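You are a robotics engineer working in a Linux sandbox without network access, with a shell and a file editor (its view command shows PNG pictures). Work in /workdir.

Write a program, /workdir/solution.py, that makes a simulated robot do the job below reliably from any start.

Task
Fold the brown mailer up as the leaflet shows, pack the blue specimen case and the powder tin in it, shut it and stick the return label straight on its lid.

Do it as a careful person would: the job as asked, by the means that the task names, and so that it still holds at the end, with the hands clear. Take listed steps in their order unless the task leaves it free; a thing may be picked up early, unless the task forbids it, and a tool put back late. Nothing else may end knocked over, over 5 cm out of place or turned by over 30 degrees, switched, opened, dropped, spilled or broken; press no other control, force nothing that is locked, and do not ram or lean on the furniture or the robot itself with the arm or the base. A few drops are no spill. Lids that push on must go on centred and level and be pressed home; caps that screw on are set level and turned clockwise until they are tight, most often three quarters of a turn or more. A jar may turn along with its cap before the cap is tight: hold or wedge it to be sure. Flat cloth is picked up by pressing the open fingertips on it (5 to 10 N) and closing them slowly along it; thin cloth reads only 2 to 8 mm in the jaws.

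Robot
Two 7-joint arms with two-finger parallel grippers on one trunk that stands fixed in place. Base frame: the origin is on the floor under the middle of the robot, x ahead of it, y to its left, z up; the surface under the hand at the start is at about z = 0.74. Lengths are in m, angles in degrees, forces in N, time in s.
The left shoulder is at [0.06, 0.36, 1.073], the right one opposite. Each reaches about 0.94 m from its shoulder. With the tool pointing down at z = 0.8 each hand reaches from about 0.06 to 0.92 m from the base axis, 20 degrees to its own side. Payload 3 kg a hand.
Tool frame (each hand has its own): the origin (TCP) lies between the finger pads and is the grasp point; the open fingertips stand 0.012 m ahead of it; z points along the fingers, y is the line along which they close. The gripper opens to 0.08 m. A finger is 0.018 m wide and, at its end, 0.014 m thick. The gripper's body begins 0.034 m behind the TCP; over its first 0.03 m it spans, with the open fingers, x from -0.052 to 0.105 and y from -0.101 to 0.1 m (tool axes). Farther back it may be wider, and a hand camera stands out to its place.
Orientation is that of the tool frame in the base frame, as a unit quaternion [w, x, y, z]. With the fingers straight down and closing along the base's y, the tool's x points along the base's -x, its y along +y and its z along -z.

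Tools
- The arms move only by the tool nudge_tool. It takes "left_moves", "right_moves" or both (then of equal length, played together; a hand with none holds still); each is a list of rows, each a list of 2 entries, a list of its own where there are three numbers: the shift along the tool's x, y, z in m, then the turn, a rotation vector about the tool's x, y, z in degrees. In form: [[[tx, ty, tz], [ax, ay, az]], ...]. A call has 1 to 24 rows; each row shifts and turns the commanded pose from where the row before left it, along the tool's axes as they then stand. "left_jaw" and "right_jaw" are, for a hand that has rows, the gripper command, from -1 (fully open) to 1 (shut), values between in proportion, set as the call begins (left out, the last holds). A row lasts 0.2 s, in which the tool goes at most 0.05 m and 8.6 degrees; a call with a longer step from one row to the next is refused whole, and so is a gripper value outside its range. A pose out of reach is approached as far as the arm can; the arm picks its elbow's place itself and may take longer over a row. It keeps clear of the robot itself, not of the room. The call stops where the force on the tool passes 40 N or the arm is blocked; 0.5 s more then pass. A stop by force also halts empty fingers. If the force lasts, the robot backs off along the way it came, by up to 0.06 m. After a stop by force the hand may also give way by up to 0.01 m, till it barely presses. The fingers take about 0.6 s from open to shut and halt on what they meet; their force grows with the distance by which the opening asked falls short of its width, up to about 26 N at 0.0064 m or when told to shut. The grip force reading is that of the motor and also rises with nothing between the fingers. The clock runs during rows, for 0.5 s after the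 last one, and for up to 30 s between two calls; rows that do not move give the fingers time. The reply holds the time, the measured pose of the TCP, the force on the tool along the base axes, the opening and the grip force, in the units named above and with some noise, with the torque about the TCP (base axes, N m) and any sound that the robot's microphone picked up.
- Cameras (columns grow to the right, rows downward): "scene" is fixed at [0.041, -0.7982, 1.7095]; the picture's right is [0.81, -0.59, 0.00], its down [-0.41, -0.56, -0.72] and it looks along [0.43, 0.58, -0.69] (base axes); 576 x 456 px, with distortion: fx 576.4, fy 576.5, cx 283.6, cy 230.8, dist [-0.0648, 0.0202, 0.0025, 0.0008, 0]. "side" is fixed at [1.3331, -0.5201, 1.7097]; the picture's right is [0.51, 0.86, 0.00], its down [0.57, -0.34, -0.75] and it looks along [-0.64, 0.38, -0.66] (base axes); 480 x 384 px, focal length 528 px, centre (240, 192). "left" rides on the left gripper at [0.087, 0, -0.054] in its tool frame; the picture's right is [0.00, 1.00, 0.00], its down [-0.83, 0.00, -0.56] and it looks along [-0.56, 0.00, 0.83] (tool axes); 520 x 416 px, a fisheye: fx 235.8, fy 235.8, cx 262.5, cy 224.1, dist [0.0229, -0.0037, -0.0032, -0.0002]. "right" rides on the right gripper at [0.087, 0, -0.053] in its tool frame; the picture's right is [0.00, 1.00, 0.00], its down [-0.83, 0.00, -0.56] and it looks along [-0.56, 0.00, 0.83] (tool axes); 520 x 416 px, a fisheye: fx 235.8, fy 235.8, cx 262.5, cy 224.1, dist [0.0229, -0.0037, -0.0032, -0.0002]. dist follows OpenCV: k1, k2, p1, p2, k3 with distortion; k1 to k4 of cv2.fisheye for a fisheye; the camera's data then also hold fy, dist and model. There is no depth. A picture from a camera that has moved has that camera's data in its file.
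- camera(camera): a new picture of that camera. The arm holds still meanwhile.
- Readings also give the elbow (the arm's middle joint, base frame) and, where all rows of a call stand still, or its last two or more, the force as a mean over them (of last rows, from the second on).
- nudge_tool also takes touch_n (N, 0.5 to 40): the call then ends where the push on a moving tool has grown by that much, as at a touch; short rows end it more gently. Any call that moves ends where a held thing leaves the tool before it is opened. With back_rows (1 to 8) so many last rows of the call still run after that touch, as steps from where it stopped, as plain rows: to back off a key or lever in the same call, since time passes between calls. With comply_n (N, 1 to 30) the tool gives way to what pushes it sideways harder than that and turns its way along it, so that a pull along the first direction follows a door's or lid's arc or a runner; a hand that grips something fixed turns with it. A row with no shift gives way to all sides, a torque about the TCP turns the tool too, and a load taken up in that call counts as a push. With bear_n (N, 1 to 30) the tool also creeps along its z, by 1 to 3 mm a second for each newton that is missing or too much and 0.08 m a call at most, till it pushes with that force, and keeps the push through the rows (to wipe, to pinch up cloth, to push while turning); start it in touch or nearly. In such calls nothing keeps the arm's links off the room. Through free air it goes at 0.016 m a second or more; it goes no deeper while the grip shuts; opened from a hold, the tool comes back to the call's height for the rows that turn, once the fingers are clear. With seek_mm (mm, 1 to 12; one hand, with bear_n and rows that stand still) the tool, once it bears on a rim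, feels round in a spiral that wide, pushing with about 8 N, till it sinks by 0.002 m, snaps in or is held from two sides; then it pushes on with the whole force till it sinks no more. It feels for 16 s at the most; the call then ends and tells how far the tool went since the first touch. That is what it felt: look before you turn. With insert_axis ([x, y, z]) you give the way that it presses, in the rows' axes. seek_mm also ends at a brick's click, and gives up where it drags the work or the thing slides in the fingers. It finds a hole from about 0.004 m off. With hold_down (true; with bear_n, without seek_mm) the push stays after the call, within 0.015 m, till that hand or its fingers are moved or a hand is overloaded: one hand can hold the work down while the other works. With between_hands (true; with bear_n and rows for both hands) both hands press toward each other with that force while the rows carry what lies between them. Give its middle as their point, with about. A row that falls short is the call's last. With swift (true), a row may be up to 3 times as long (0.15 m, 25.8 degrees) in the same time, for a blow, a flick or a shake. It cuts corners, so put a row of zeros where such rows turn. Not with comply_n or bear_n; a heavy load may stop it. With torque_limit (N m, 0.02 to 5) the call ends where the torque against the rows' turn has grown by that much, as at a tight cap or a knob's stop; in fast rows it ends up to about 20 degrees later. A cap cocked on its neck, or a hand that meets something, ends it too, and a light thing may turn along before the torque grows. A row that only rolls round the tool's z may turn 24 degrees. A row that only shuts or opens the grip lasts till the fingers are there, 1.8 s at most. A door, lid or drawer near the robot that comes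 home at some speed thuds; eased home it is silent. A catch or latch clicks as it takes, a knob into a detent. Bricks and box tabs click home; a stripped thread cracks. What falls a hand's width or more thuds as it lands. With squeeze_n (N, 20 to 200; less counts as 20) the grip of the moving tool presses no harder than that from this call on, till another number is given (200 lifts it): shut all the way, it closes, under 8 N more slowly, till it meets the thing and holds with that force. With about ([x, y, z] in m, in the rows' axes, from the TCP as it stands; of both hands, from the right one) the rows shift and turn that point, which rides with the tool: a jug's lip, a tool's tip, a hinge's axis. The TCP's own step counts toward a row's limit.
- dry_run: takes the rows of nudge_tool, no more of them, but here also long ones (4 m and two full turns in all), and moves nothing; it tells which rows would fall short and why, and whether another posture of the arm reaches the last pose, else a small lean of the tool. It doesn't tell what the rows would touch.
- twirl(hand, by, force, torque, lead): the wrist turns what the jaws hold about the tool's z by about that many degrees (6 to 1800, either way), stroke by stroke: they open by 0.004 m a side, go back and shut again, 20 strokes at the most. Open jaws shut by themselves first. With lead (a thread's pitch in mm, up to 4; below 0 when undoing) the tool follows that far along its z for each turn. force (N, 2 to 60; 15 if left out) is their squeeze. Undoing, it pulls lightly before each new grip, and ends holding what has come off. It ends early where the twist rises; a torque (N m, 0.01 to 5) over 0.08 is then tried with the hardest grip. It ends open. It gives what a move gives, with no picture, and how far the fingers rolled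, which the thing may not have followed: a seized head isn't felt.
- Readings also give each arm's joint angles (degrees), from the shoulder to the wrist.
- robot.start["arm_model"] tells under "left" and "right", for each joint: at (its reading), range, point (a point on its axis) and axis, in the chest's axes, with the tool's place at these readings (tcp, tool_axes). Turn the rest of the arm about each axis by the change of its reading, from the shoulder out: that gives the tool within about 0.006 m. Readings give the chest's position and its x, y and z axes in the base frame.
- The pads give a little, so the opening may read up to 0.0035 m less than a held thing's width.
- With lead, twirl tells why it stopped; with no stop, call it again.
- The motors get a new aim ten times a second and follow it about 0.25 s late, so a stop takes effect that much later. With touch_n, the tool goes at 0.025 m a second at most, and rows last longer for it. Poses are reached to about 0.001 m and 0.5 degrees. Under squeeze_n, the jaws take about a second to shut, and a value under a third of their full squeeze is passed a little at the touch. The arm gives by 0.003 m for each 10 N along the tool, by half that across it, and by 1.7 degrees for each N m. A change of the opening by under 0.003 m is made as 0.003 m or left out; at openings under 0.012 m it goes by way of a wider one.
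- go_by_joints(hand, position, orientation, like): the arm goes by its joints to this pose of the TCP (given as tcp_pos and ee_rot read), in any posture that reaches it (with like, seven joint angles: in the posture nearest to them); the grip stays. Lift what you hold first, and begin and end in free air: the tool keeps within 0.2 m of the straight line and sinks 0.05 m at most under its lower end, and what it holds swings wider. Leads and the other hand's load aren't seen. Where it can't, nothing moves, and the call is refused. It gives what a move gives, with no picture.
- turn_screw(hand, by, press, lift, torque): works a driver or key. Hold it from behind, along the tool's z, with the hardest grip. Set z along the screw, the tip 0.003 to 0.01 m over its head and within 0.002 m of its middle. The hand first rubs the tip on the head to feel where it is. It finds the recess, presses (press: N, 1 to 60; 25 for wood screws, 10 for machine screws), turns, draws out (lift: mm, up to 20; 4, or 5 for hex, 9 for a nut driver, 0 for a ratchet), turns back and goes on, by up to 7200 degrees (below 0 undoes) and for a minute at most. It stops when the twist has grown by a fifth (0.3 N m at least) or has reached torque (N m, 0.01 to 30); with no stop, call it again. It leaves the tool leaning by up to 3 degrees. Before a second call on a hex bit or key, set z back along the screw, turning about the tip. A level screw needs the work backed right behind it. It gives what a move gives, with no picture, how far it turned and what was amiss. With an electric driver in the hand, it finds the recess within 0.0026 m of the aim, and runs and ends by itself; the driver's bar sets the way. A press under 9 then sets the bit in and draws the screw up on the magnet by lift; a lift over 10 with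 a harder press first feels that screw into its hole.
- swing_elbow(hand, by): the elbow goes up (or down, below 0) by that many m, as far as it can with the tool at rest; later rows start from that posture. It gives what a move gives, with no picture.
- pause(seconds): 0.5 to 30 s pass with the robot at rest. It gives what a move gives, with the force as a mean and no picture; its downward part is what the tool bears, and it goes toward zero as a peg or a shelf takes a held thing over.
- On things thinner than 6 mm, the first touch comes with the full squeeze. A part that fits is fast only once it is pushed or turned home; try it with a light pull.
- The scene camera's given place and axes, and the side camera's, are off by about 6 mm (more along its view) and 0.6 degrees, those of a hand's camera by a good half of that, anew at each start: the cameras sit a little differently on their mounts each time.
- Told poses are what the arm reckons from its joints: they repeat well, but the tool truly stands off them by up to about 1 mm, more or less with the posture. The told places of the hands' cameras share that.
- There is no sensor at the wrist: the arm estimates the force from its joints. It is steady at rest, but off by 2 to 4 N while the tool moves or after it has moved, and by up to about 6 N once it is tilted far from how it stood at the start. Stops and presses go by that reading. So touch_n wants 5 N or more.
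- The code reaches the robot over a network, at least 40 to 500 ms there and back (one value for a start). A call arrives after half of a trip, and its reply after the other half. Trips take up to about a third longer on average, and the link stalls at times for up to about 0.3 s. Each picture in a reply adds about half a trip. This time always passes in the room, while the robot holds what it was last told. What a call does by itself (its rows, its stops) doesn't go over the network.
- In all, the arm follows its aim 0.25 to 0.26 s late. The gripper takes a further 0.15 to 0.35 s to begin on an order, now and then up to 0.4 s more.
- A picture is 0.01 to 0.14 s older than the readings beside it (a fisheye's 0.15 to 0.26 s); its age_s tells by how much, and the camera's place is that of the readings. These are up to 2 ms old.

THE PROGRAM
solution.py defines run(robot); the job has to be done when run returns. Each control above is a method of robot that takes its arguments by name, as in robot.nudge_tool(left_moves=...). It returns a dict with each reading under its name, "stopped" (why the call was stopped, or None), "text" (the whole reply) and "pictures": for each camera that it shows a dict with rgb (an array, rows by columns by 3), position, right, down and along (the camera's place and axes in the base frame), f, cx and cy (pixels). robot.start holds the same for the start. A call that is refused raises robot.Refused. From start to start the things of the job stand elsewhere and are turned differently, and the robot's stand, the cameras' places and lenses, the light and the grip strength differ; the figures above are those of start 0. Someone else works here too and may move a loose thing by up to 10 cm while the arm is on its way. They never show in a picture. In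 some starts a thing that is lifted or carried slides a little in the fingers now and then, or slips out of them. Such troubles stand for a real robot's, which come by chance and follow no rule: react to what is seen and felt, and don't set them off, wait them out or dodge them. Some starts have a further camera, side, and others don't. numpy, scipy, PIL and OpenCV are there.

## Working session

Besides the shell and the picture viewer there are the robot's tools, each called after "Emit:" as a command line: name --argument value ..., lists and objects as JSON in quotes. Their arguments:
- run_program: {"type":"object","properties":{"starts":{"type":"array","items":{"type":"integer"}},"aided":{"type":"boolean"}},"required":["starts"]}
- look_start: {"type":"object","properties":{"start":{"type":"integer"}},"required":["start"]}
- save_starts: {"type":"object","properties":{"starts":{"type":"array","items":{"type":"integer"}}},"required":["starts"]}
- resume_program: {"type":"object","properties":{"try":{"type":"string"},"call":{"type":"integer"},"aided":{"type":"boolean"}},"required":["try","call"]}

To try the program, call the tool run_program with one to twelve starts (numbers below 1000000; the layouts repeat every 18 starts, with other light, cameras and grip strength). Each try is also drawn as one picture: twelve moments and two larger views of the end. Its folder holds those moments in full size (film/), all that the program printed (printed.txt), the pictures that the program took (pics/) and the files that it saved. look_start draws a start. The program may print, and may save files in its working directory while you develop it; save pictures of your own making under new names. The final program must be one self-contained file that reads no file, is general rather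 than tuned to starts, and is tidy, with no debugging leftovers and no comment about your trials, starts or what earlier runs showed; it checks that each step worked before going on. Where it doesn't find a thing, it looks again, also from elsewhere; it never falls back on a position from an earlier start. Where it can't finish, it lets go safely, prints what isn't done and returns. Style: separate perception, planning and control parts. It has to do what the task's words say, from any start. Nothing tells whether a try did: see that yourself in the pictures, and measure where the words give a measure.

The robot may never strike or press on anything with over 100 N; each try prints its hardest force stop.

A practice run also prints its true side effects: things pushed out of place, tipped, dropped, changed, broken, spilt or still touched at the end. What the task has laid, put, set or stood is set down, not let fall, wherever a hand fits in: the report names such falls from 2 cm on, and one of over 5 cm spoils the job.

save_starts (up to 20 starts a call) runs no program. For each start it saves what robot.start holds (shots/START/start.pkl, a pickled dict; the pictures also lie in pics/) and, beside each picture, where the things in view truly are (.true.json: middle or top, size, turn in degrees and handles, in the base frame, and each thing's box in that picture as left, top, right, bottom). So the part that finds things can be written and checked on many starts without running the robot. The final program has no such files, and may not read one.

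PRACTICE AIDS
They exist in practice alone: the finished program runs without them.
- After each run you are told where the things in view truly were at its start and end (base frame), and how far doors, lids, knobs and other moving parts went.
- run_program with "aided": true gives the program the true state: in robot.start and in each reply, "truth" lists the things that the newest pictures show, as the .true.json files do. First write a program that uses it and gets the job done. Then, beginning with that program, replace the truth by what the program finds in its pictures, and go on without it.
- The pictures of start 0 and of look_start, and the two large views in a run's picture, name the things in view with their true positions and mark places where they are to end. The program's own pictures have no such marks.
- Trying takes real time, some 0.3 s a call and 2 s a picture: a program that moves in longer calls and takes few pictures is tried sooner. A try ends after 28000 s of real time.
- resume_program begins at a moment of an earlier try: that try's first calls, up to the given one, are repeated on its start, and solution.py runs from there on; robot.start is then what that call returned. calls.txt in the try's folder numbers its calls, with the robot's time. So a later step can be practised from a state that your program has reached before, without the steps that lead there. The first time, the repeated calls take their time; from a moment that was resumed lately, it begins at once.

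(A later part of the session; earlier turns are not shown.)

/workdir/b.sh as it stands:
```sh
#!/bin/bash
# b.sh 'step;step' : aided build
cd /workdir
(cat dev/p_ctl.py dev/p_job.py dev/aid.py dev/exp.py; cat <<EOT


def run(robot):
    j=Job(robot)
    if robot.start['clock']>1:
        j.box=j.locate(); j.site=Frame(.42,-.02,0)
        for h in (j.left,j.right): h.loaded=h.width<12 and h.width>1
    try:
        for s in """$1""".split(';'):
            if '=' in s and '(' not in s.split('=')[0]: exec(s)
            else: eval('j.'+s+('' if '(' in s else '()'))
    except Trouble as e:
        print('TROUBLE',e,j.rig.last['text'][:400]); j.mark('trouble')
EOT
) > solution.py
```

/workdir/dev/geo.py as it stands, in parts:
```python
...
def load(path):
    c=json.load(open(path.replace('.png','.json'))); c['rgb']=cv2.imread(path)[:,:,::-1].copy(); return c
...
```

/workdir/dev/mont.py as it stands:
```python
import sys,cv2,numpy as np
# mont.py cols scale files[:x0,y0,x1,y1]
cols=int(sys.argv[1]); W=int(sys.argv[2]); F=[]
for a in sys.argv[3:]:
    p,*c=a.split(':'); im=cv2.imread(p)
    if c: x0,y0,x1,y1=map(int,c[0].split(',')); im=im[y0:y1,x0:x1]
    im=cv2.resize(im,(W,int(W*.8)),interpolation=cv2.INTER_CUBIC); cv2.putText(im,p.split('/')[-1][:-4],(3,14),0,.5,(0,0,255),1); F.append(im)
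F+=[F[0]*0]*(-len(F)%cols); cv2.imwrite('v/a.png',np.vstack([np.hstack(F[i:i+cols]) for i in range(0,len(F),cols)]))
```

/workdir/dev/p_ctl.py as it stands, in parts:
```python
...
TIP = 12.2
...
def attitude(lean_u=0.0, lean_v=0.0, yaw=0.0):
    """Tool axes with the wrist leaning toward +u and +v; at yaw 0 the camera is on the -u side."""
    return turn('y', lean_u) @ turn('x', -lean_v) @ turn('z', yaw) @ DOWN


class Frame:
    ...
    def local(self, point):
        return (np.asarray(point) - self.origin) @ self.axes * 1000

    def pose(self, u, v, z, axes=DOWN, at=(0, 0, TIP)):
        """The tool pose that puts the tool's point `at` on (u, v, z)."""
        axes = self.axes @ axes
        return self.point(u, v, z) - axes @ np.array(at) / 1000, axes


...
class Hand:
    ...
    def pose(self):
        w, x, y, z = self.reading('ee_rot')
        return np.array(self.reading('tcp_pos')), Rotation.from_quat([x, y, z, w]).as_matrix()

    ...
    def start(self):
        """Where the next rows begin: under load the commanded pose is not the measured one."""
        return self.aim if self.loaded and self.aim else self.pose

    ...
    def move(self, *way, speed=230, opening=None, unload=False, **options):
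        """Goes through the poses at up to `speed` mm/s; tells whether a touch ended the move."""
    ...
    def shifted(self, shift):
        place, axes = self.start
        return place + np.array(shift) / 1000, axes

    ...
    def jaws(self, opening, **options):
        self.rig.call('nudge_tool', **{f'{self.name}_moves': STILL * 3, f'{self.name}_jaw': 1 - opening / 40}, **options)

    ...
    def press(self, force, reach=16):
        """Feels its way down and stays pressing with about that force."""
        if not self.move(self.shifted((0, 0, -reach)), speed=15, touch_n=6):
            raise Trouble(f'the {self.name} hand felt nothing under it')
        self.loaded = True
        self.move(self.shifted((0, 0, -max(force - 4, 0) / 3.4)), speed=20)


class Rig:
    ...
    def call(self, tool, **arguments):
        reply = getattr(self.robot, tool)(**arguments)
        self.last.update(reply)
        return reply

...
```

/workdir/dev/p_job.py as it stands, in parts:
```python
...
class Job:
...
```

View /workdir/v/a.png

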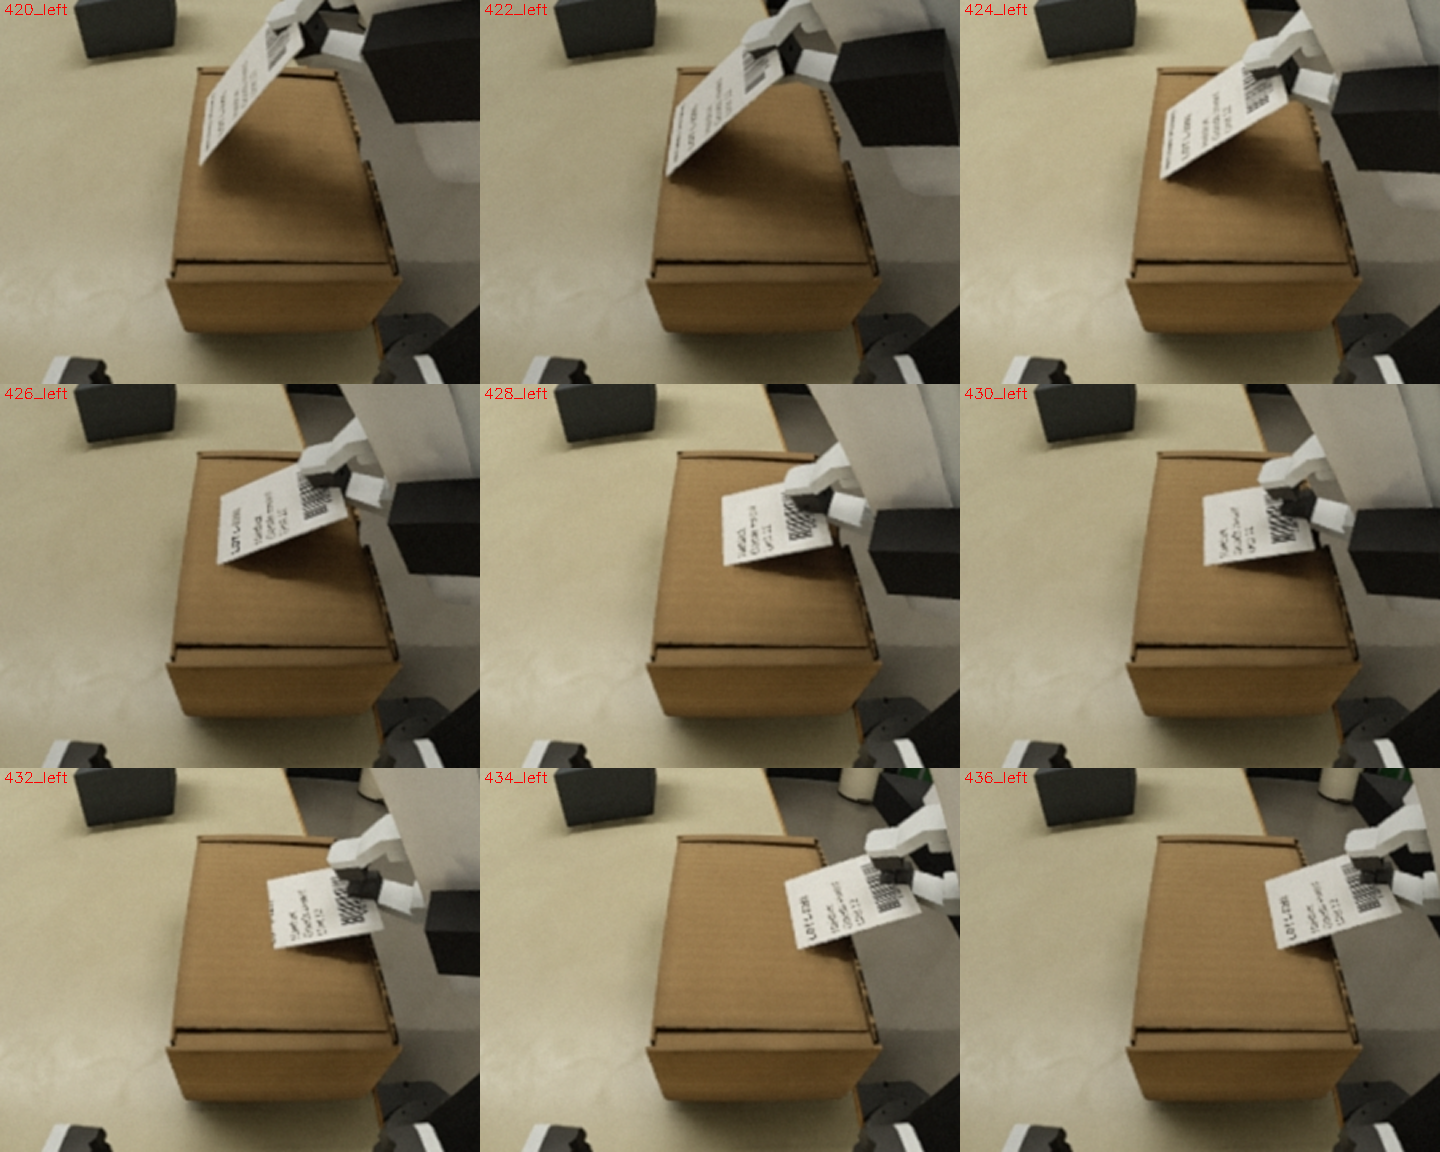

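```bash
cd /workdir; tail -22 runs/041_start0/calls.txt | head -14; cat > dev/exp.py <<'E'
def _lab(self,tag,cams=('left',)):
    for c in cams:
        for t in self.rig.call('camera',camera=c)['truth']:
            if 'return label' in t['name']: print(tag,c,np.round(self.box.local(t['centre'])),t['yaw']+90,t['tilt'],t['foot_top_z'],'F',np.round(self.left.force,1),np.round(self.right.force,1),'tip',np.round(self.box.local(self.left.tip),1))
Job.lab=_lab
def _x(self):
    h=self.right; l=self.left; box=self.box
    A=attitude(35,0,-179)
    l.move(box.pose(60,220,170,attitude(0,30,0)),box.pose(90,170,160,attitude(10,0,-90)),box.pose(100,100,150,attitude(30,0,-150)),box.pose(50,0,100,A),box.pose(24,0,80,A,(9,0,TIP)),opening=14); self.lab('above')
    l.move(box.pose(24,0,68,A,(9,0,TIP)),speed=15); self.lab('68')
    l.press(10); self.lab('pressed')
    h.jaws(12); self.lab('open')
    h.move(h.shifted((-15,0,3)),speed=30); self.lab('back')
    h.move(h.shifted((-30,0,10)),speed=30); self.lab('back2')
    l.move(l.shifted((0,0,20)),speed=30,unload=True); self.lab('lifted')
    l.move(l.shifted((40,0,50)),speed=100); self.lab('away',('left','right','side'))
Job.x=_x
E
./b.sh x
```

```text
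358 605.1 s camera
359 605.6 s camera
360 611.5 s nudge_tool
361 612.7 s nudge_tool
362 616.7 s nudge_tool
363 617.0 s camera
364 618.6 s nudge_tool
365 618.9 s camera
366 620.7 s nudge_tool
367 621.0 s camera
368 622.9 s nudge_tool
369 623.2 s camera
370 625.0 s nudge_tool
371 625.3 s camera
```

Emit:
resume_program --try "041_start0" --call 371 --aided true

```text
start 0: the program crashed; ended at 626 s after 1 calls; force stops 0; side effects: parcel label is still touched; picture: runs/042_start0/film.png
truly, at the start (base frame, m): brown mailer middle [0.535, -0.007, 0.741], turned -93.0 degrees; blue specimen case middle [0.519, 0.277, 0.749], turned -102.0 degrees; brown mailer inside top [0.539, -0.007, 0.743], turned -93.0 degrees; powder tin middle [0.634, 0.325, 0.749], turned -96.0 degrees; return label middle [0.531, -0.348, 0.816], turned -86.0 degrees; brown mailer right wall top middle [0.526, -0.162, 0.741], turned to -0.0 degrees (shut 90.0, open 0.0); brown mailer right outer wall middle [0.528, -0.127, 0.741], turned to -0.0 degrees (shut 90.0, open 0.0); brown mailer right inner wall middle [0.524, -0.196, 0.741], turned to -0.0 degrees (shut 90.0, open 0.0); brown mailer right front ear middle [0.447, -0.11, 0.741], turned to -0.0 degrees (shut 90.0, open 0.0); brown mailer right back ear middle [0.61, -0.119, 0.741], turned to 0.0 degrees (shut 90.0, open 0.0); label feeder middle [0.574, -0.346, 0.777], turned -86.0 degrees; brown mailer left inner wall middle [0.545, 0.181, 0.741], turned to -0.0 degrees (shut 90.0, open 0.0); brown mailer front wall middle [0.452, -0.002, 0.741], turned to 0.0 degrees (shut 90.0, open 0.0); brown mailer back wall middle [0.618, -0.012, 0.741], turned to -0.0 degrees (shut 90.0, open 0.0); brown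 mailer left wall top middle [0.543, 0.147, 0.741], turned to -0.0 degrees (shut 90.0, open 0.0); brown mailer right lid wing middle [0.693, -0.116, 0.741], turned to 0.0 degrees (shut 90.0, open 0.0)
truly, at the end (base frame, m): return label middle [0.434, -0.027, 0.81], turned -93.0 degrees; brown mailer lid middle [0.431, -0.027, 0.803], turned to 91.4 degrees (shut 90.0, open 0.0); brown mailer tuck flap middle [0.382, -0.025, 0.773], turned to 88.2 degrees (shut 90.0, open 0.0); brown mailer front wall middle [0.379, -0.025, 0.773], turned to 89.6 degrees (shut 90.0, open 0.0); brown mailer left wall top middle [0.434, 0.058, 0.804], turned to 93.8 degrees (shut 90.0, open 0.0); brown mailer right wall top middle [0.427, -0.112, 0.804], turned to 91.8 degrees (shut 90.0, open 0.0); brown mailer right lid wing middle [0.429, -0.104, 0.78], turned to 91.7 degrees (shut 90.0, open 0.0); brown mailer left lid wing middle [0.435, 0.046, 0.78], turned to 99.8 degrees (shut 90.0, open 0.0); brown mailer left outer wall middle [0.434, 0.061, 0.773], turned to 89.6 degrees (shut 90.0, open 0.0); brown mailer back wall middle [0.482, -0.029, 0.773], turned to 90.8 degrees (shut 90.0, open 0.0); brown mailer right inner wall middle [0.428, -0.109, 0.774], turned to 87.5 degrees (shut 90.0, open 0.0); brown mailer left inner wall middle [0.434, 0.054, 0.773], turned to 85.6 degrees (shut 90.0, open 0.0); brown mailer right outer wall middle [0.427, -0.116, 0.773], turned to 89.6 degrees (shut 90.0, open 0.0); label feeder middle [0.574, -0.346, 0.777], turned -86.0 degrees
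truly, parts that move: brown mailer right wall top turns from 90 (shut) to 0 (open) degrees: -0 at the start, -0 to 91.8 on the way, 91.8 at the end; brown mailer right outer wall turns from 90 (shut) to 0 (open) degrees: -0 at the start, -0 to 89.6 on the way, 89.6 at the end; brown mailer right inner wall turns from 90 (shut) to 0 (open) degrees: -0 at the start, -0 to 87.5 on the way, 87.5 at the end; brown mailer right front ear turns from 90 (shut) to 0 (open) degrees: -0 at the start, -0 to -0 on the way, -0 at the end; brown mailer right back ear turns from 90 (shut) to 0 (open) degrees: 0 at the start, 0 to 0 on the way, 0 at the end; brown mailer left inner wall turns from 90 (shut) to 0 (open) degrees: -0 at the start, -0 to 85.6 on the way, 85.6 at the end; brown mailer front wall turns from 90 (shut) to 0 (open) degrees: 0 at the start, 0 to 89.6 on the way, 89.6 at the end; brown mailer back wall turns from 90 (shut) to 0 (open) degrees: -0 at the start, -0 to 90.8 on the way, 90.8 at the end
Traceback (most recent call last):
  File "solution.py", line 530, in run
    j.box=j.locate(); j.site=Frame(.42,-.02,0)
          ~~~~~~~~^^
  File "solution.py", line 486, in _locate
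    box,A,self.T=truth_frame(_truth(self)); self.angles={**getattr(self,'angles',{}),**A}; return box
                 ~~~~~~~~~~~^^^^^^^^^^^^^^
  File "solution.py", line 475, in truth_frame
    m=T['brown mailer']; c=m['centre']; a=m['yaw']+90
      ~^^^^^^^^^^^^^^^^
KeyError: 'brown mailer'
```

```bash
cd /workdir; P=runs/042_start0/pics; python3 dev/mont.py 3 480 $(for f in $(ls $P/*left.png | tail -8); do echo $f:110,140,410,380; done) $(ls $P/*side.png | tail -1):150,140,300,260
```

```text
(no output)
```

View /workdir/v/a.png

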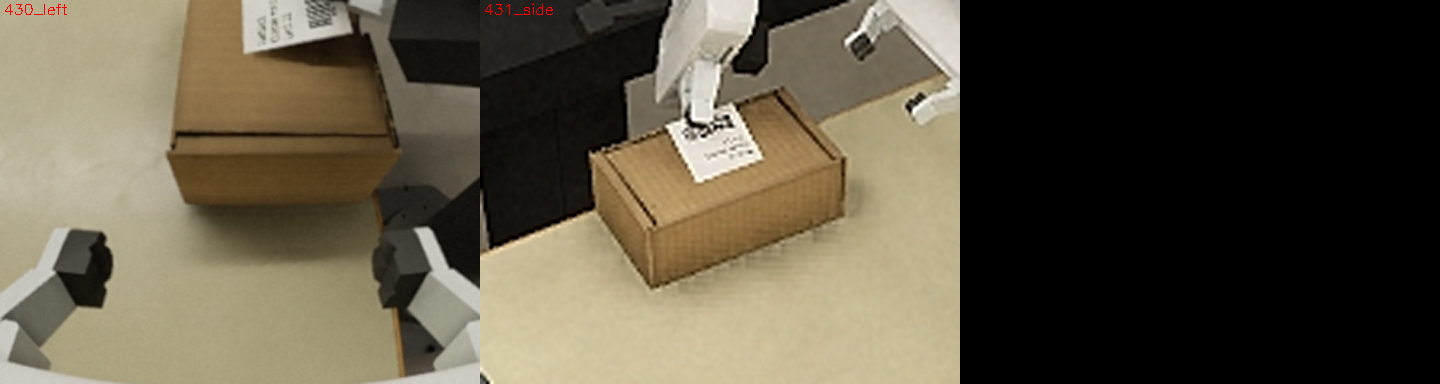

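```bash
cd /workdir; sed -i "s/j.box=j.locate(); j.site/j.box=Frame(.431,-.027,-2.3); j.site/" b.sh; ./b.sh x
```

```text
(no output)
```

Emit:
resume_program --try "041_start0" --call 371 --aided true

```text
start 0: the program ran to its end; ended at 652 s after 20 calls; force stops 0; side effects: none; picture: runs/043_start0/film.png
truly, at the start (base frame, m): brown mailer middle [0.535, -0.007, 0.741], turned -93.0 degrees; blue specimen case middle [0.519, 0.277, 0.749], turned -102.0 degrees; brown mailer inside top [0.539, -0.007, 0.743], turned -93.0 degrees; powder tin middle [0.634, 0.325, 0.749], turned -96.0 degrees; return label middle [0.531, -0.348, 0.816], turned -86.0 degrees; brown mailer right wall top middle [0.526, -0.162, 0.741], turned to -0.0 degrees (shut 90.0, open 0.0); brown mailer right outer wall middle [0.528, -0.127, 0.741], turned to -0.0 degrees (shut 90.0, open 0.0); brown mailer right inner wall middle [0.524, -0.196, 0.741], turned to -0.0 degrees (shut 90.0, open 0.0); brown mailer right front ear middle [0.447, -0.11, 0.741], turned to -0.0 degrees (shut 90.0, open 0.0); brown mailer right back ear middle [0.61, -0.119, 0.741], turned to 0.0 degrees (shut 90.0, open 0.0); label feeder middle [0.574, -0.346, 0.777], turned -86.0 degrees; brown mailer left inner wall middle [0.545, 0.181, 0.741], turned to -0.0 degrees (shut 90.0, open 0.0); brown mailer front wall middle [0.452, -0.002, 0.741], turned to 0.0 degrees (shut 90.0, open 0.0); brown mailer back wall middle [0.618, -0.012, 0.741], turned to -0.0 degrees (shut 90.0, open 0.0); brown mailer left wall top middle [0.543, 0.147, 0.741], turned to -0.0 degrees (shut 90.0, open 0.0); brown mailer right lid wing middle [0.693, -0.116, 0.741], turned to 0.0 degrees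 (shut 90.0, open 0.0)
truly, at the end (base frame, m): brown mailer middle [0.431, -0.027, 0.741], turned -92.0 degrees; return label middle [0.432, -0.027, 0.804], turned -93.0 degrees; brown mailer front wall middle [0.379, -0.025, 0.773], turned to 89.6 degrees (shut 90.0, open 0.0); brown mailer tuck flap middle [0.382, -0.025, 0.772], turned to 88.1 degrees (shut 90.0, open 0.0); brown mailer lid middle [0.431, -0.027, 0.802], turned to 91.5 degrees (shut 90.0, open 0.0); brown mailer back wall middle [0.482, -0.029, 0.773], turned to 90.8 degrees (shut 90.0, open 0.0); brown mailer right wall top middle [0.427, -0.112, 0.804], turned to 91.8 degrees (shut 90.0, open 0.0); brown mailer left wall top middle [0.434, 0.058, 0.804], turned to 93.8 degrees (shut 90.0, open 0.0); brown mailer right lid wing middle [0.43, -0.104, 0.779], turned to 91.7 degrees (shut 90.0, open 0.0); brown mailer right inner wall middle [0.428, -0.109, 0.774], turned to 87.5 degrees (shut 90.0, open 0.0); brown mailer left inner wall middle [0.434, 0.054, 0.773], turned to 85.6 degrees (shut 90.0, open 0.0); brown mailer right outer wall middle [0.427, -0.116, 0.773], turned to 89.6 degrees (shut 90.0, open 0.0); brown mailer left outer wall middle [0.434, 0.061, 0.773], turned to 89.6 degrees (shut 90.0, open 0.0); label feeder middle [0.574, -0.346, 0.777], turned -86.0 degrees; leaflet middle [0.909, -0.024, 0.873], turned -96.0 degrees
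truly, parts that move: brown mailer right wall top turns from 90 (shut) to 0 (open) degrees: -0 at the start, -0 to 91.8 on the way, 91.8 at the end; brown mailer right outer wall turns from 90 (shut) to 0 (open) degrees: -0 at the start, -0 to 89.6 on the way, 89.6 at the end; brown mailer right inner wall turns from 90 (shut) to 0 (open) degrees: -0 at the start, -0 to 87.5 on the way, 87.5 at the end; brown mailer right front ear turns from 90 (shut) to 0 (open) degrees: -0 at the start, -0 to -0 on the way, -0 at the end; brown mailer right back ear turns from 90 (shut) to 0 (open) degrees: 0 at the start, 0 to 0 on the way, 0 at the end; brown mailer left inner wall turns from 90 (shut) to 0 (open) degrees: -0 at the start, -0 to 85.6 on the way, 85.6 at the end; brown mailer front wall turns from 90 (shut) to 0 (open) degrees: 0 at the start, 0 to 89.6 on the way, 89.6 at the end; brown mailer back wall turns from 90 (shut) to 0 (open) degrees: -0 at the start, -0 to 90.8 on the way, 90.8 at the end
above left [ 2.  0. 70.] -3.0 18 [0.798, 0.823] F [0.7 2.2 1.6] [ 4.1  1.  -0.6] tip [16.   0.  85.8]
68 left [ 2.  0. 70.] -3.0 18 [0.797, 0.823] F [ 1.8  1.4 -0.2] [ 4.1  0.9 -0.6] tip [16.2 -0.9 72.9]
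pressed left [ 2.  0. 70.] -3.0 21 [0.795, 0.824] F [-0.4  1.   6.1] [ 4.2  0.5 -0.6] tip [16.3 -0.7 70.4]
open left [ 1.  0. 68.] -3.0 12 [0.799, 0.816] F [-0.3  1.1  6.1] [ 4.1  0.8 -0.8] tip [16.3 -0.7 70.3]
back left [ 1.  0. 64.] -3.0 2 [0.802, 0.806] F [-0.3  1.2  6.2] [ 5.1  0.  -1.1] tip [16.3 -0.7 70.3]
back2 left [ 1.  0. 64.] -3.0 2 [0.802, 0.806] F [0.3 1.1 5.7] [ 6.1  0.5 -2.8] tip [16.3 -0.7 70.3]
lifted left [ 1.  0. 64.] -3.0 2 [0.802, 0.806] F [ 2.9  2.9 -1.3] [ 6.   0.5 -2.8] tip [16.6 -0.8 89. ]
away left [ 1.  0. 64.] -3.0 2 [0.802, 0.806] F [ 3.   1.  -0.2] [ 5.9  0.4 -2.7] tip [ 56.    1.2 139.2]
away right [ 1.  0. 64.] -3.0 2 [0.802, 0.806] F [ 3.   1.  -0.2] [ 5.9  0.4 -2.7] tip [ 56.    1.2 139.2]
away side [ 1.  0. 64.] -3.0 2 [0.802, 0.806] F [ 3.   1.  -0.2] [ 5.9  0.4 -2.7] tip [ 56.    1.2 139.2]
```

```bash
cd /workdir; P=runs/043_start0/pics; python3 dev/mont.py 3 480 $(for f in $(ls $P/*left.png | tail -8); do echo $f:110,140,410,380; done) $(ls $P/*side.png | tail -1):150,140,300,260
```

```text
(no output)
```

View /workdir/v/a.png

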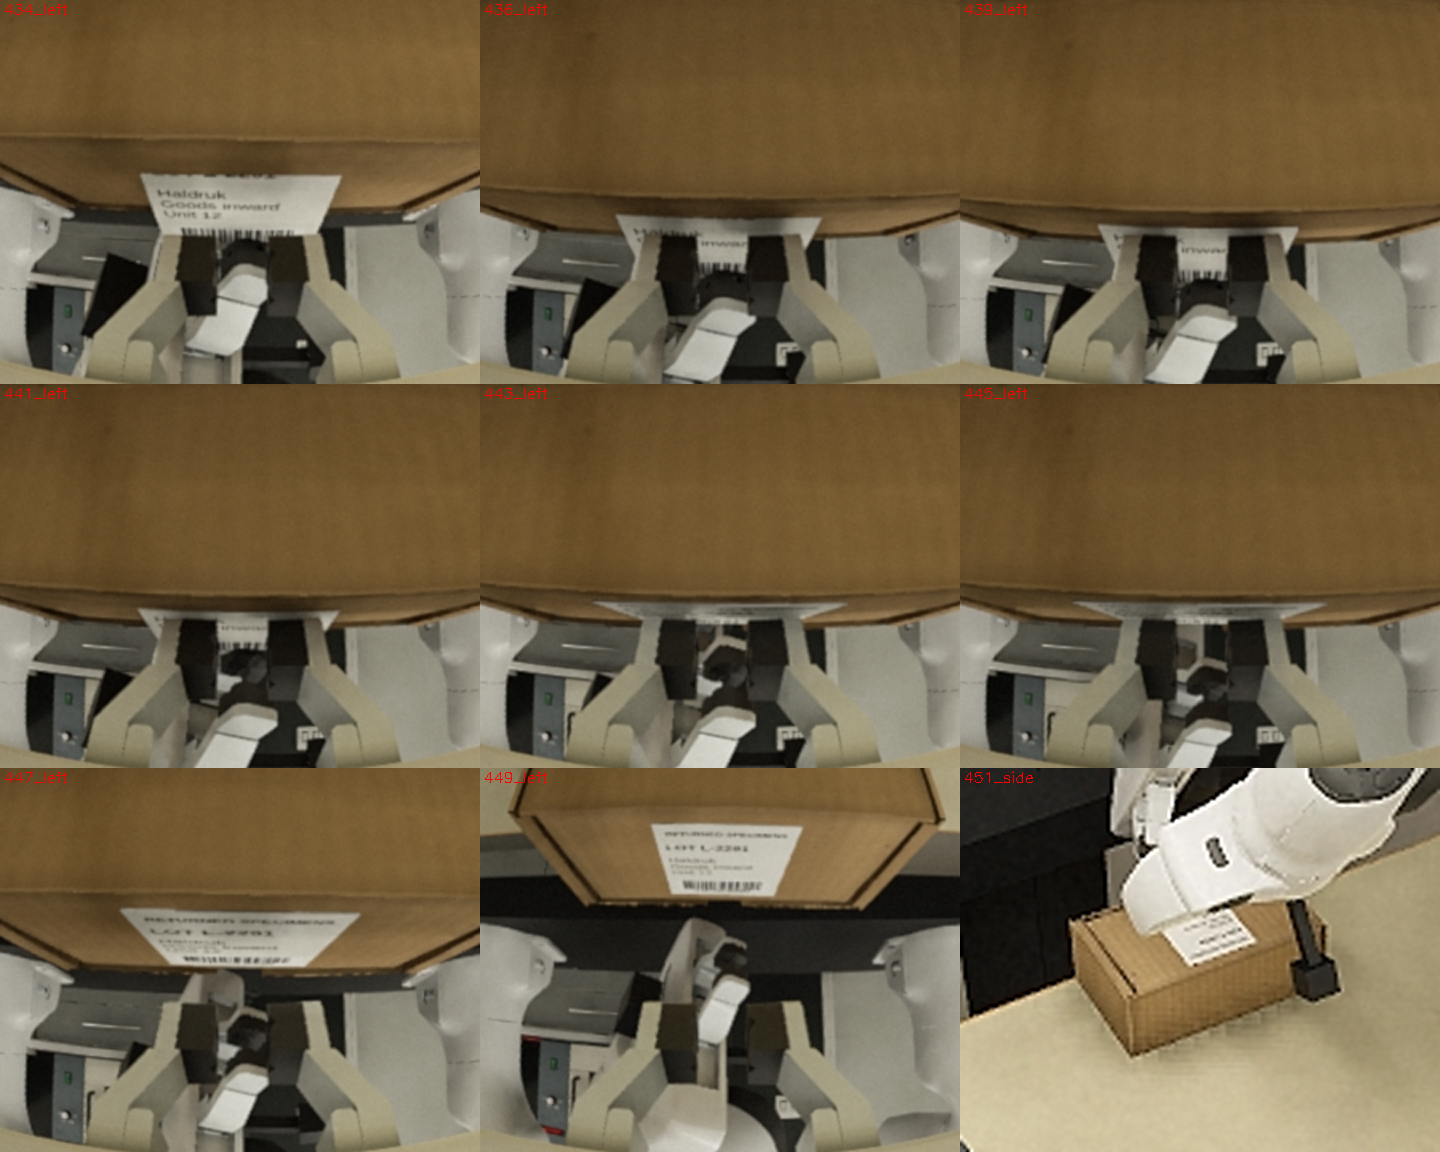

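```bash
cd /workdir
sed -i "s/j.box=Frame(.431,-.027,-2.3); j.site/j.box=j.locate(); j.site/" b.sh
python3 dev/mont.py 6 260 $(for i in $(seq 0 17); do echo shots/$i/pics/000_right.png; done) $(for i in $(seq 0 17); do echo shots/$i/pics/000_scene.png; done)
```

```text
(no output)
```

View /workdir/v/a.png

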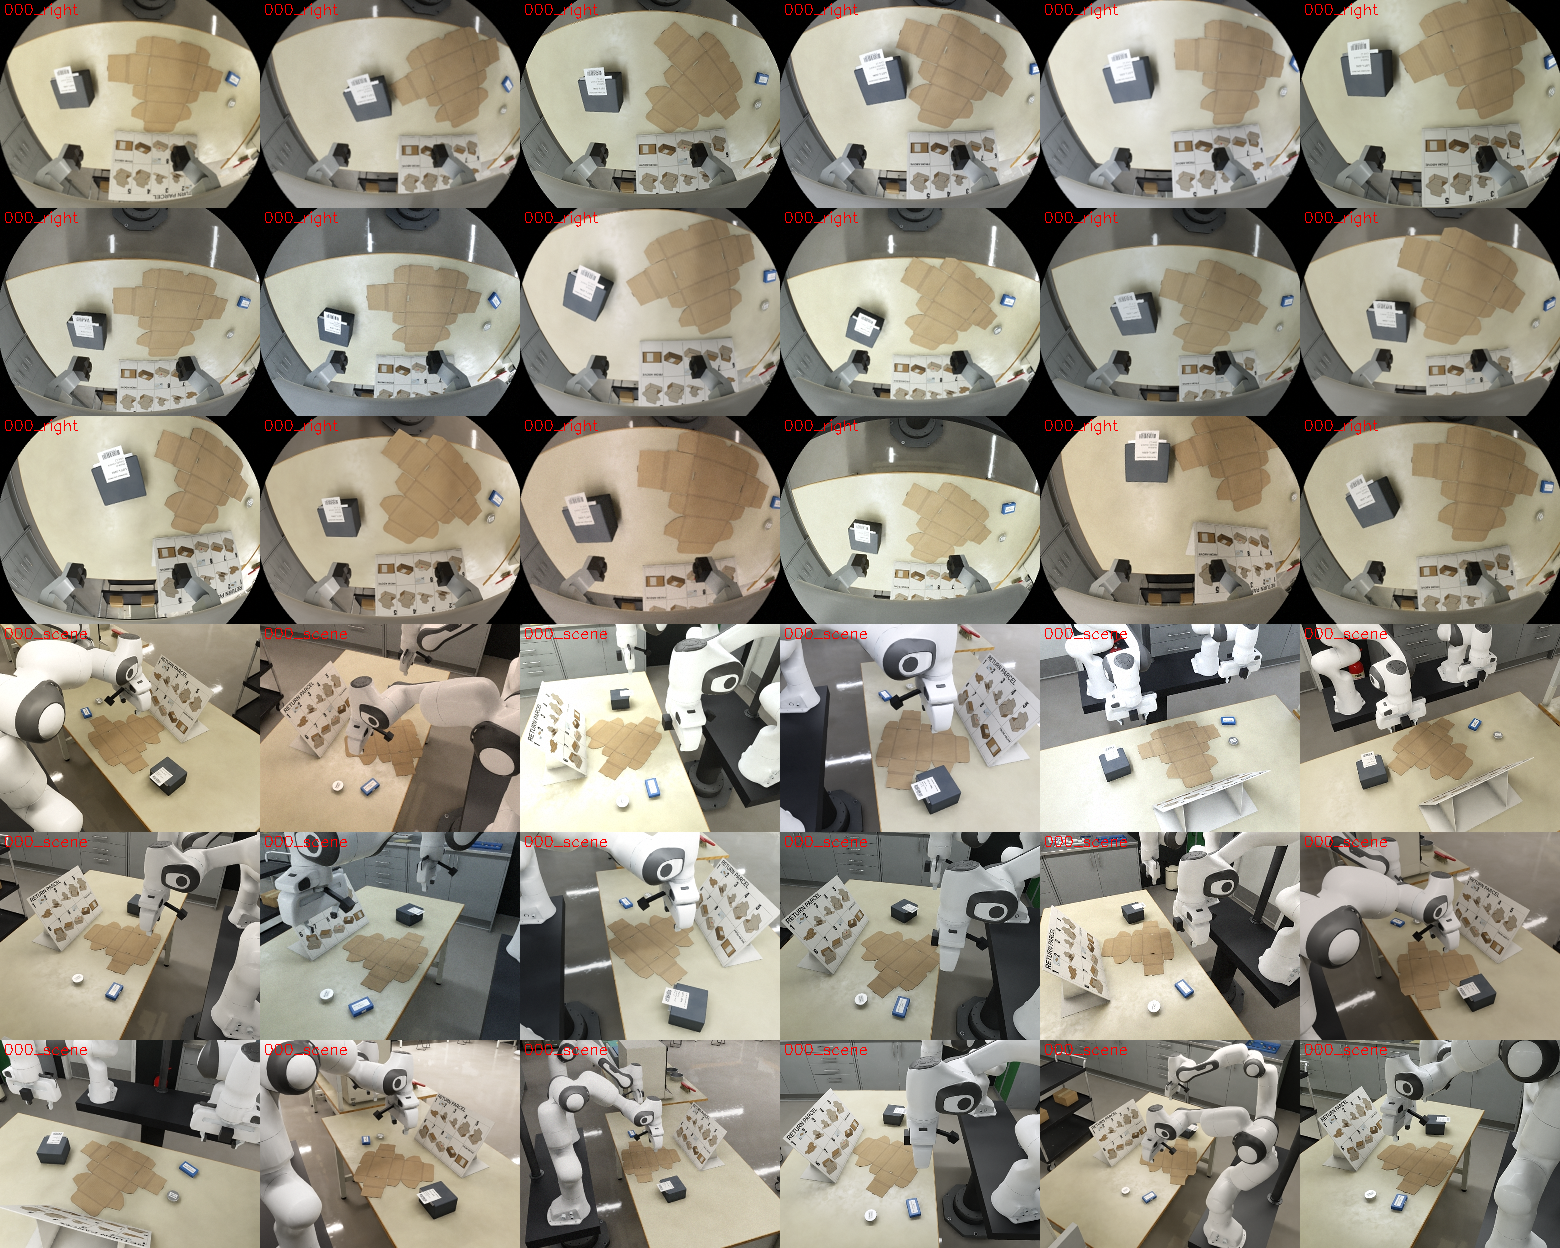

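```bash
cd /workdir; cat > dev/c1.py <<'E'
import cv2,numpy as np,glob,sys
fs=sys.argv[1:]; R=[]
for f in fs:
    im=cv2.imread(f); L=np.log(cv2.GaussianBlur(im.astype(np.float32),(0,0),.7)+4); b,g,r=L[...,0],L[...,1],L[...,2]
    ok=im[60:280,100:420].max(2)>60
    o=[im]
    for c,s in ((r-b,.8),(r-g,.35),(g-b,.5)):
        m=np.percentile(c[60:280,100:420][ok],30); o.append(cv2.applyColorMap(np.clip((c-m)/s*200+50,0,255).astype(np.uint8),cv2.COLORMAP_TURBO))
    R.append(np.hstack([cv2.resize(x,(390,312)) for x in o]))
cv2.imwrite('v/a.png',np.vstack(R))
E
ls runs/*/pics/*left.png runs/*/pics/*right.png | awk -F/ '{print $2}' | uniq -c | tail -30 | tr '\n' ' '; python3 dev/c1.py shots/16/pics/000_right.png shots/15/pics/000_left.png runs/041_start0/pics/424_left.png runs/040_start0/pics/399_right.png
```

```text
     20 002_start0       2 003_start0       2 004_start0       2 005_start0       2 006_start0       2 007_start0       7 008_start0       2 009_start4       2 010_start4       2 011_start4       2 012_start4       2 013_start4       2 014_start0       2 015_start0       2 019_start0       2 020_start0       2 021_start0       2 022_start0       2 023_start0       2 024_start0       2 025_start0       6 026_start0       2 027_start0       1 036_start0       6 040_start0       9 041_start0       1 042_start0      10 043_start0 
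```

View /workdir/v/a.png

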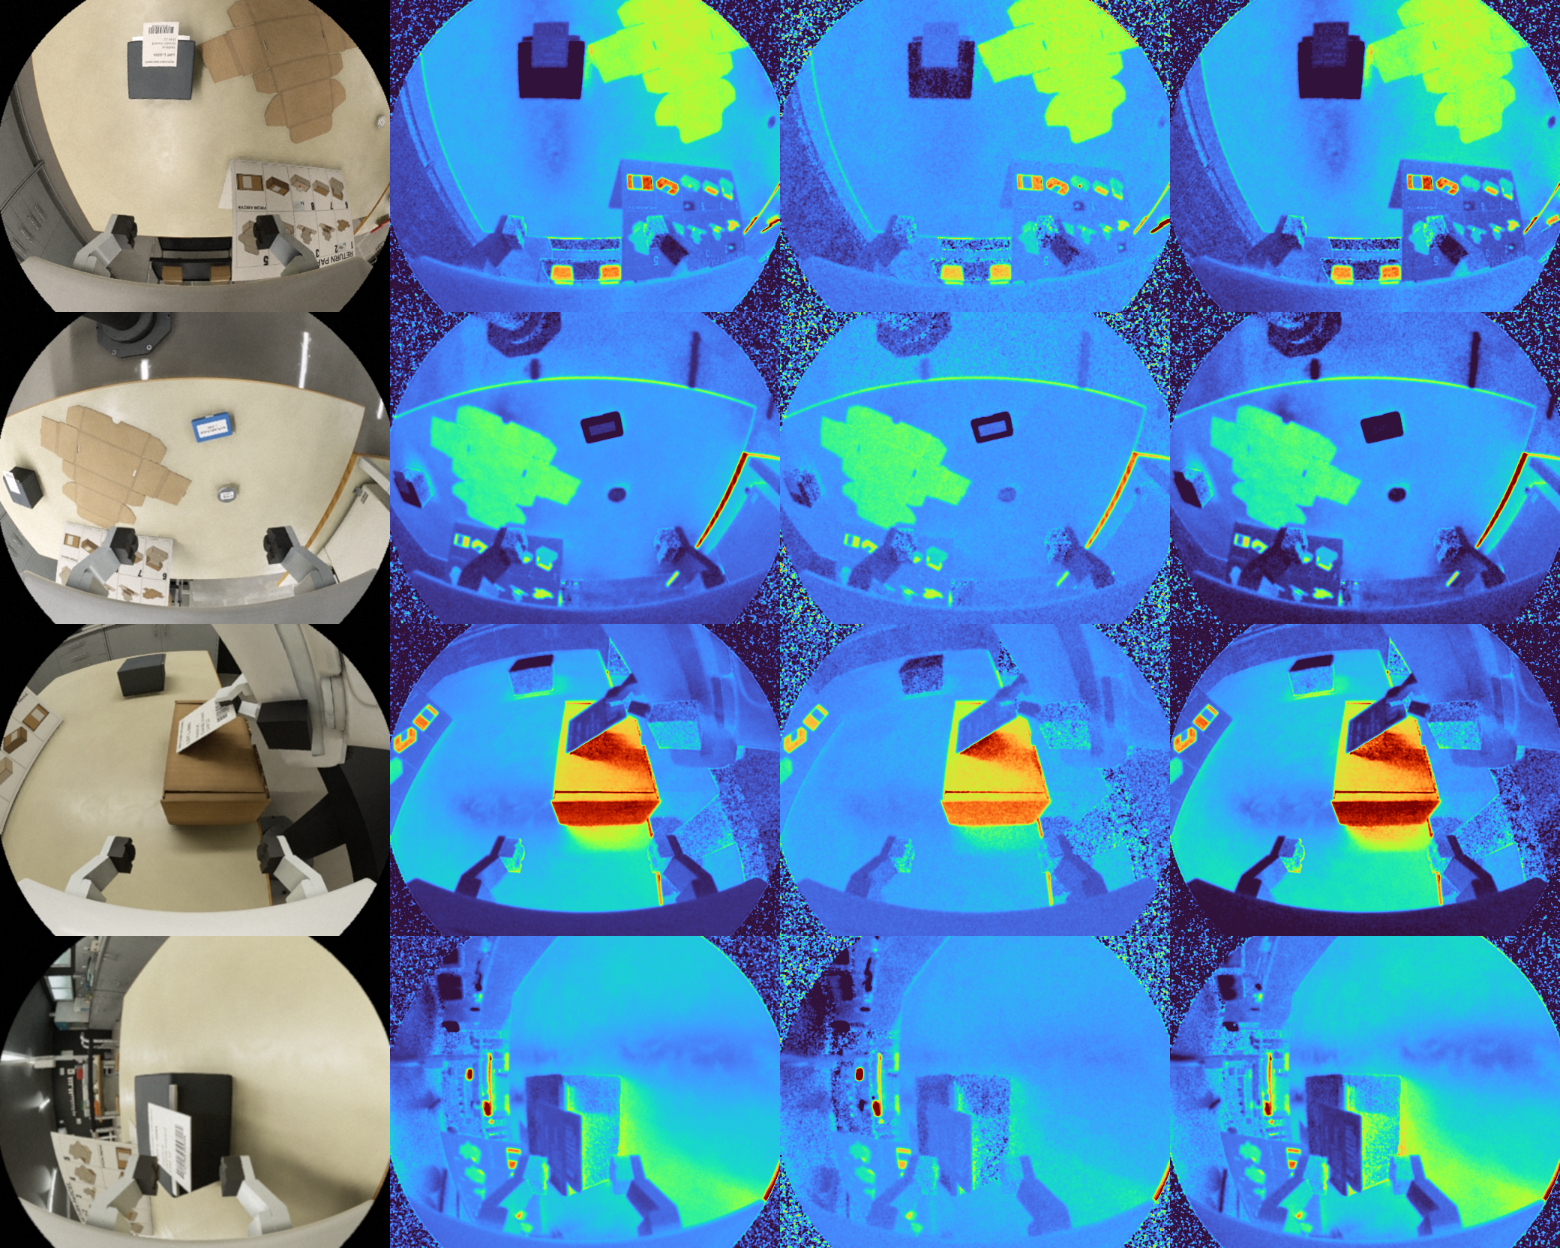

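```bash
cd /workdir; python3 - <<'E'
import pickle,numpy as np
for s in (0,7,16):
    S=pickle.load(open(f'shots/{s}/start.pkl','rb'))
    for h in ('left','right'):
        p=S['pictures'][h]; print({k:(v if k!='rgb' else v.shape) for k,v in p.items()})
E
python3 dev/mont.py 4 380 shots/0/pics/000_left.png:160,40,360,200 shots/4/pics/000_left.png:160,40,360,200 shots/7/pics/000_left.png:130,60,330,220 shots/12/pics/000_left.png:130,20,330,180 shots/0/pics/000_right.png:60,100,235,240 shots/7/pics/000_right.png:60,140,235,280 shots/8/pics/000_right.png:60,160,235,300 shots/16/pics/000_right.png:120,10,295,150
```

```text
{'position': array([0.5047, 0.3555, 1.1047]), 'right': array([-9.0e-04,  1.0e+00,  1.1e-03]), 'down': array([8.271e-01, 2.000e-04, 5.620e-01]), 'along': array([ 0.562 ,  0.0014, -0.8271]), 'f': 235.8, 'cx': 262.5, 'cy': 224.1, 'fy': 235.8, 'dist': array([ 0.0229, -0.0037, -0.0032, -0.0002]), 'model': 'fisheye', 'age_s': 0.247, 'rgb': (416, 520, 3)}
{'position': array([ 0.4298, -0.1541,  1.1286]), 'right': array([1.0e-04, 1.0e+00, 1.1e-03]), 'down': array([ 8.267e-01, -7.000e-04,  5.627e-01]), 'along': array([ 0.5627,  0.0009, -0.8267]), 'f': 235.8, 'cx': 262.5, 'cy': 224.1, 'fy': 235.8, 'dist': array([ 0.0229, -0.0037, -0.0032, -0.0002]), 'model': 'fisheye', 'age_s': 0.178, 'rgb': (416, 520, 3)}
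{'position': array([0.5376, 0.2909, 1.1296]), 'right': array([ 8.0e-04,  1.0e+00, -1.8e-03]), 'down': array([8.281e-01, 4.000e-04, 5.606e-01]), 'along': array([ 0.5606, -0.002 , -0.8281]), 'f': 235.8, 'cx': 262.5, 'cy': 224.1, 'fy': 235.8, 'dist': array([ 0.0229, -0.0037, -0.0032, -0.0002]), 'model': 'fisheye', 'age_s': 0.235, 'rgb': (416, 520, 3)}
{'position': array([ 0.4116, -0.1943,  1.0997]), 'right': array([-8.e-04,  1.e+00, -2.e-03]), 'down': array([0.8279, 0.0018, 0.5609]), 'along': array([ 0.5609, -0.0012, -0.8279]), 'f': 235.8, 'cx': 262.5, 'cy': 224.1, 'fy': 235.8, 'dist': array([ 0.0229, -0.0037, -0.0032, -0.0002]), 'model': 'fisheye', 'age_s': 0.232, 'rgb': (416, 520, 3)}
{'position': array([0.3616, 0.3208, 1.1221]), 'right': array([-8.e-04,  1.e+00,  1.e-03]), 'down': array([8.271e-01, 2.000e-04, 5.622e-01]), 'along': array([ 0.5622,  0.0012, -0.8271]), 'f': 235.8, 'cx': 262.5, 'cy': 224.1, 'fy': 235.8, 'dist': array([ 0.0229, -0.0037, -0.0032, -0.0002]), 'model': 'fisheye', 'age_s': 0.227, 'rgb': (416, 520, 3)}
{'position': array([ 0.5688, -0.2327,  1.1316]), 'right': array([-0.0016,  1.    ,  0.0011]), 'down': array([8.266e-01, 7.000e-04, 5.628e-01]), 'along': array([ 0.5628,  0.0018, -0.8266]), 'f': 235.8, 'cx': 262.5, 'cy': 224.1, 'fy': 235.8, 'dist': array([ 0.0229, -0.0037, -0.0032, -0.0002]), 'model': 'fisheye', 'age_s': 0.227, 'rgb': (416, 520, 3)}
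```

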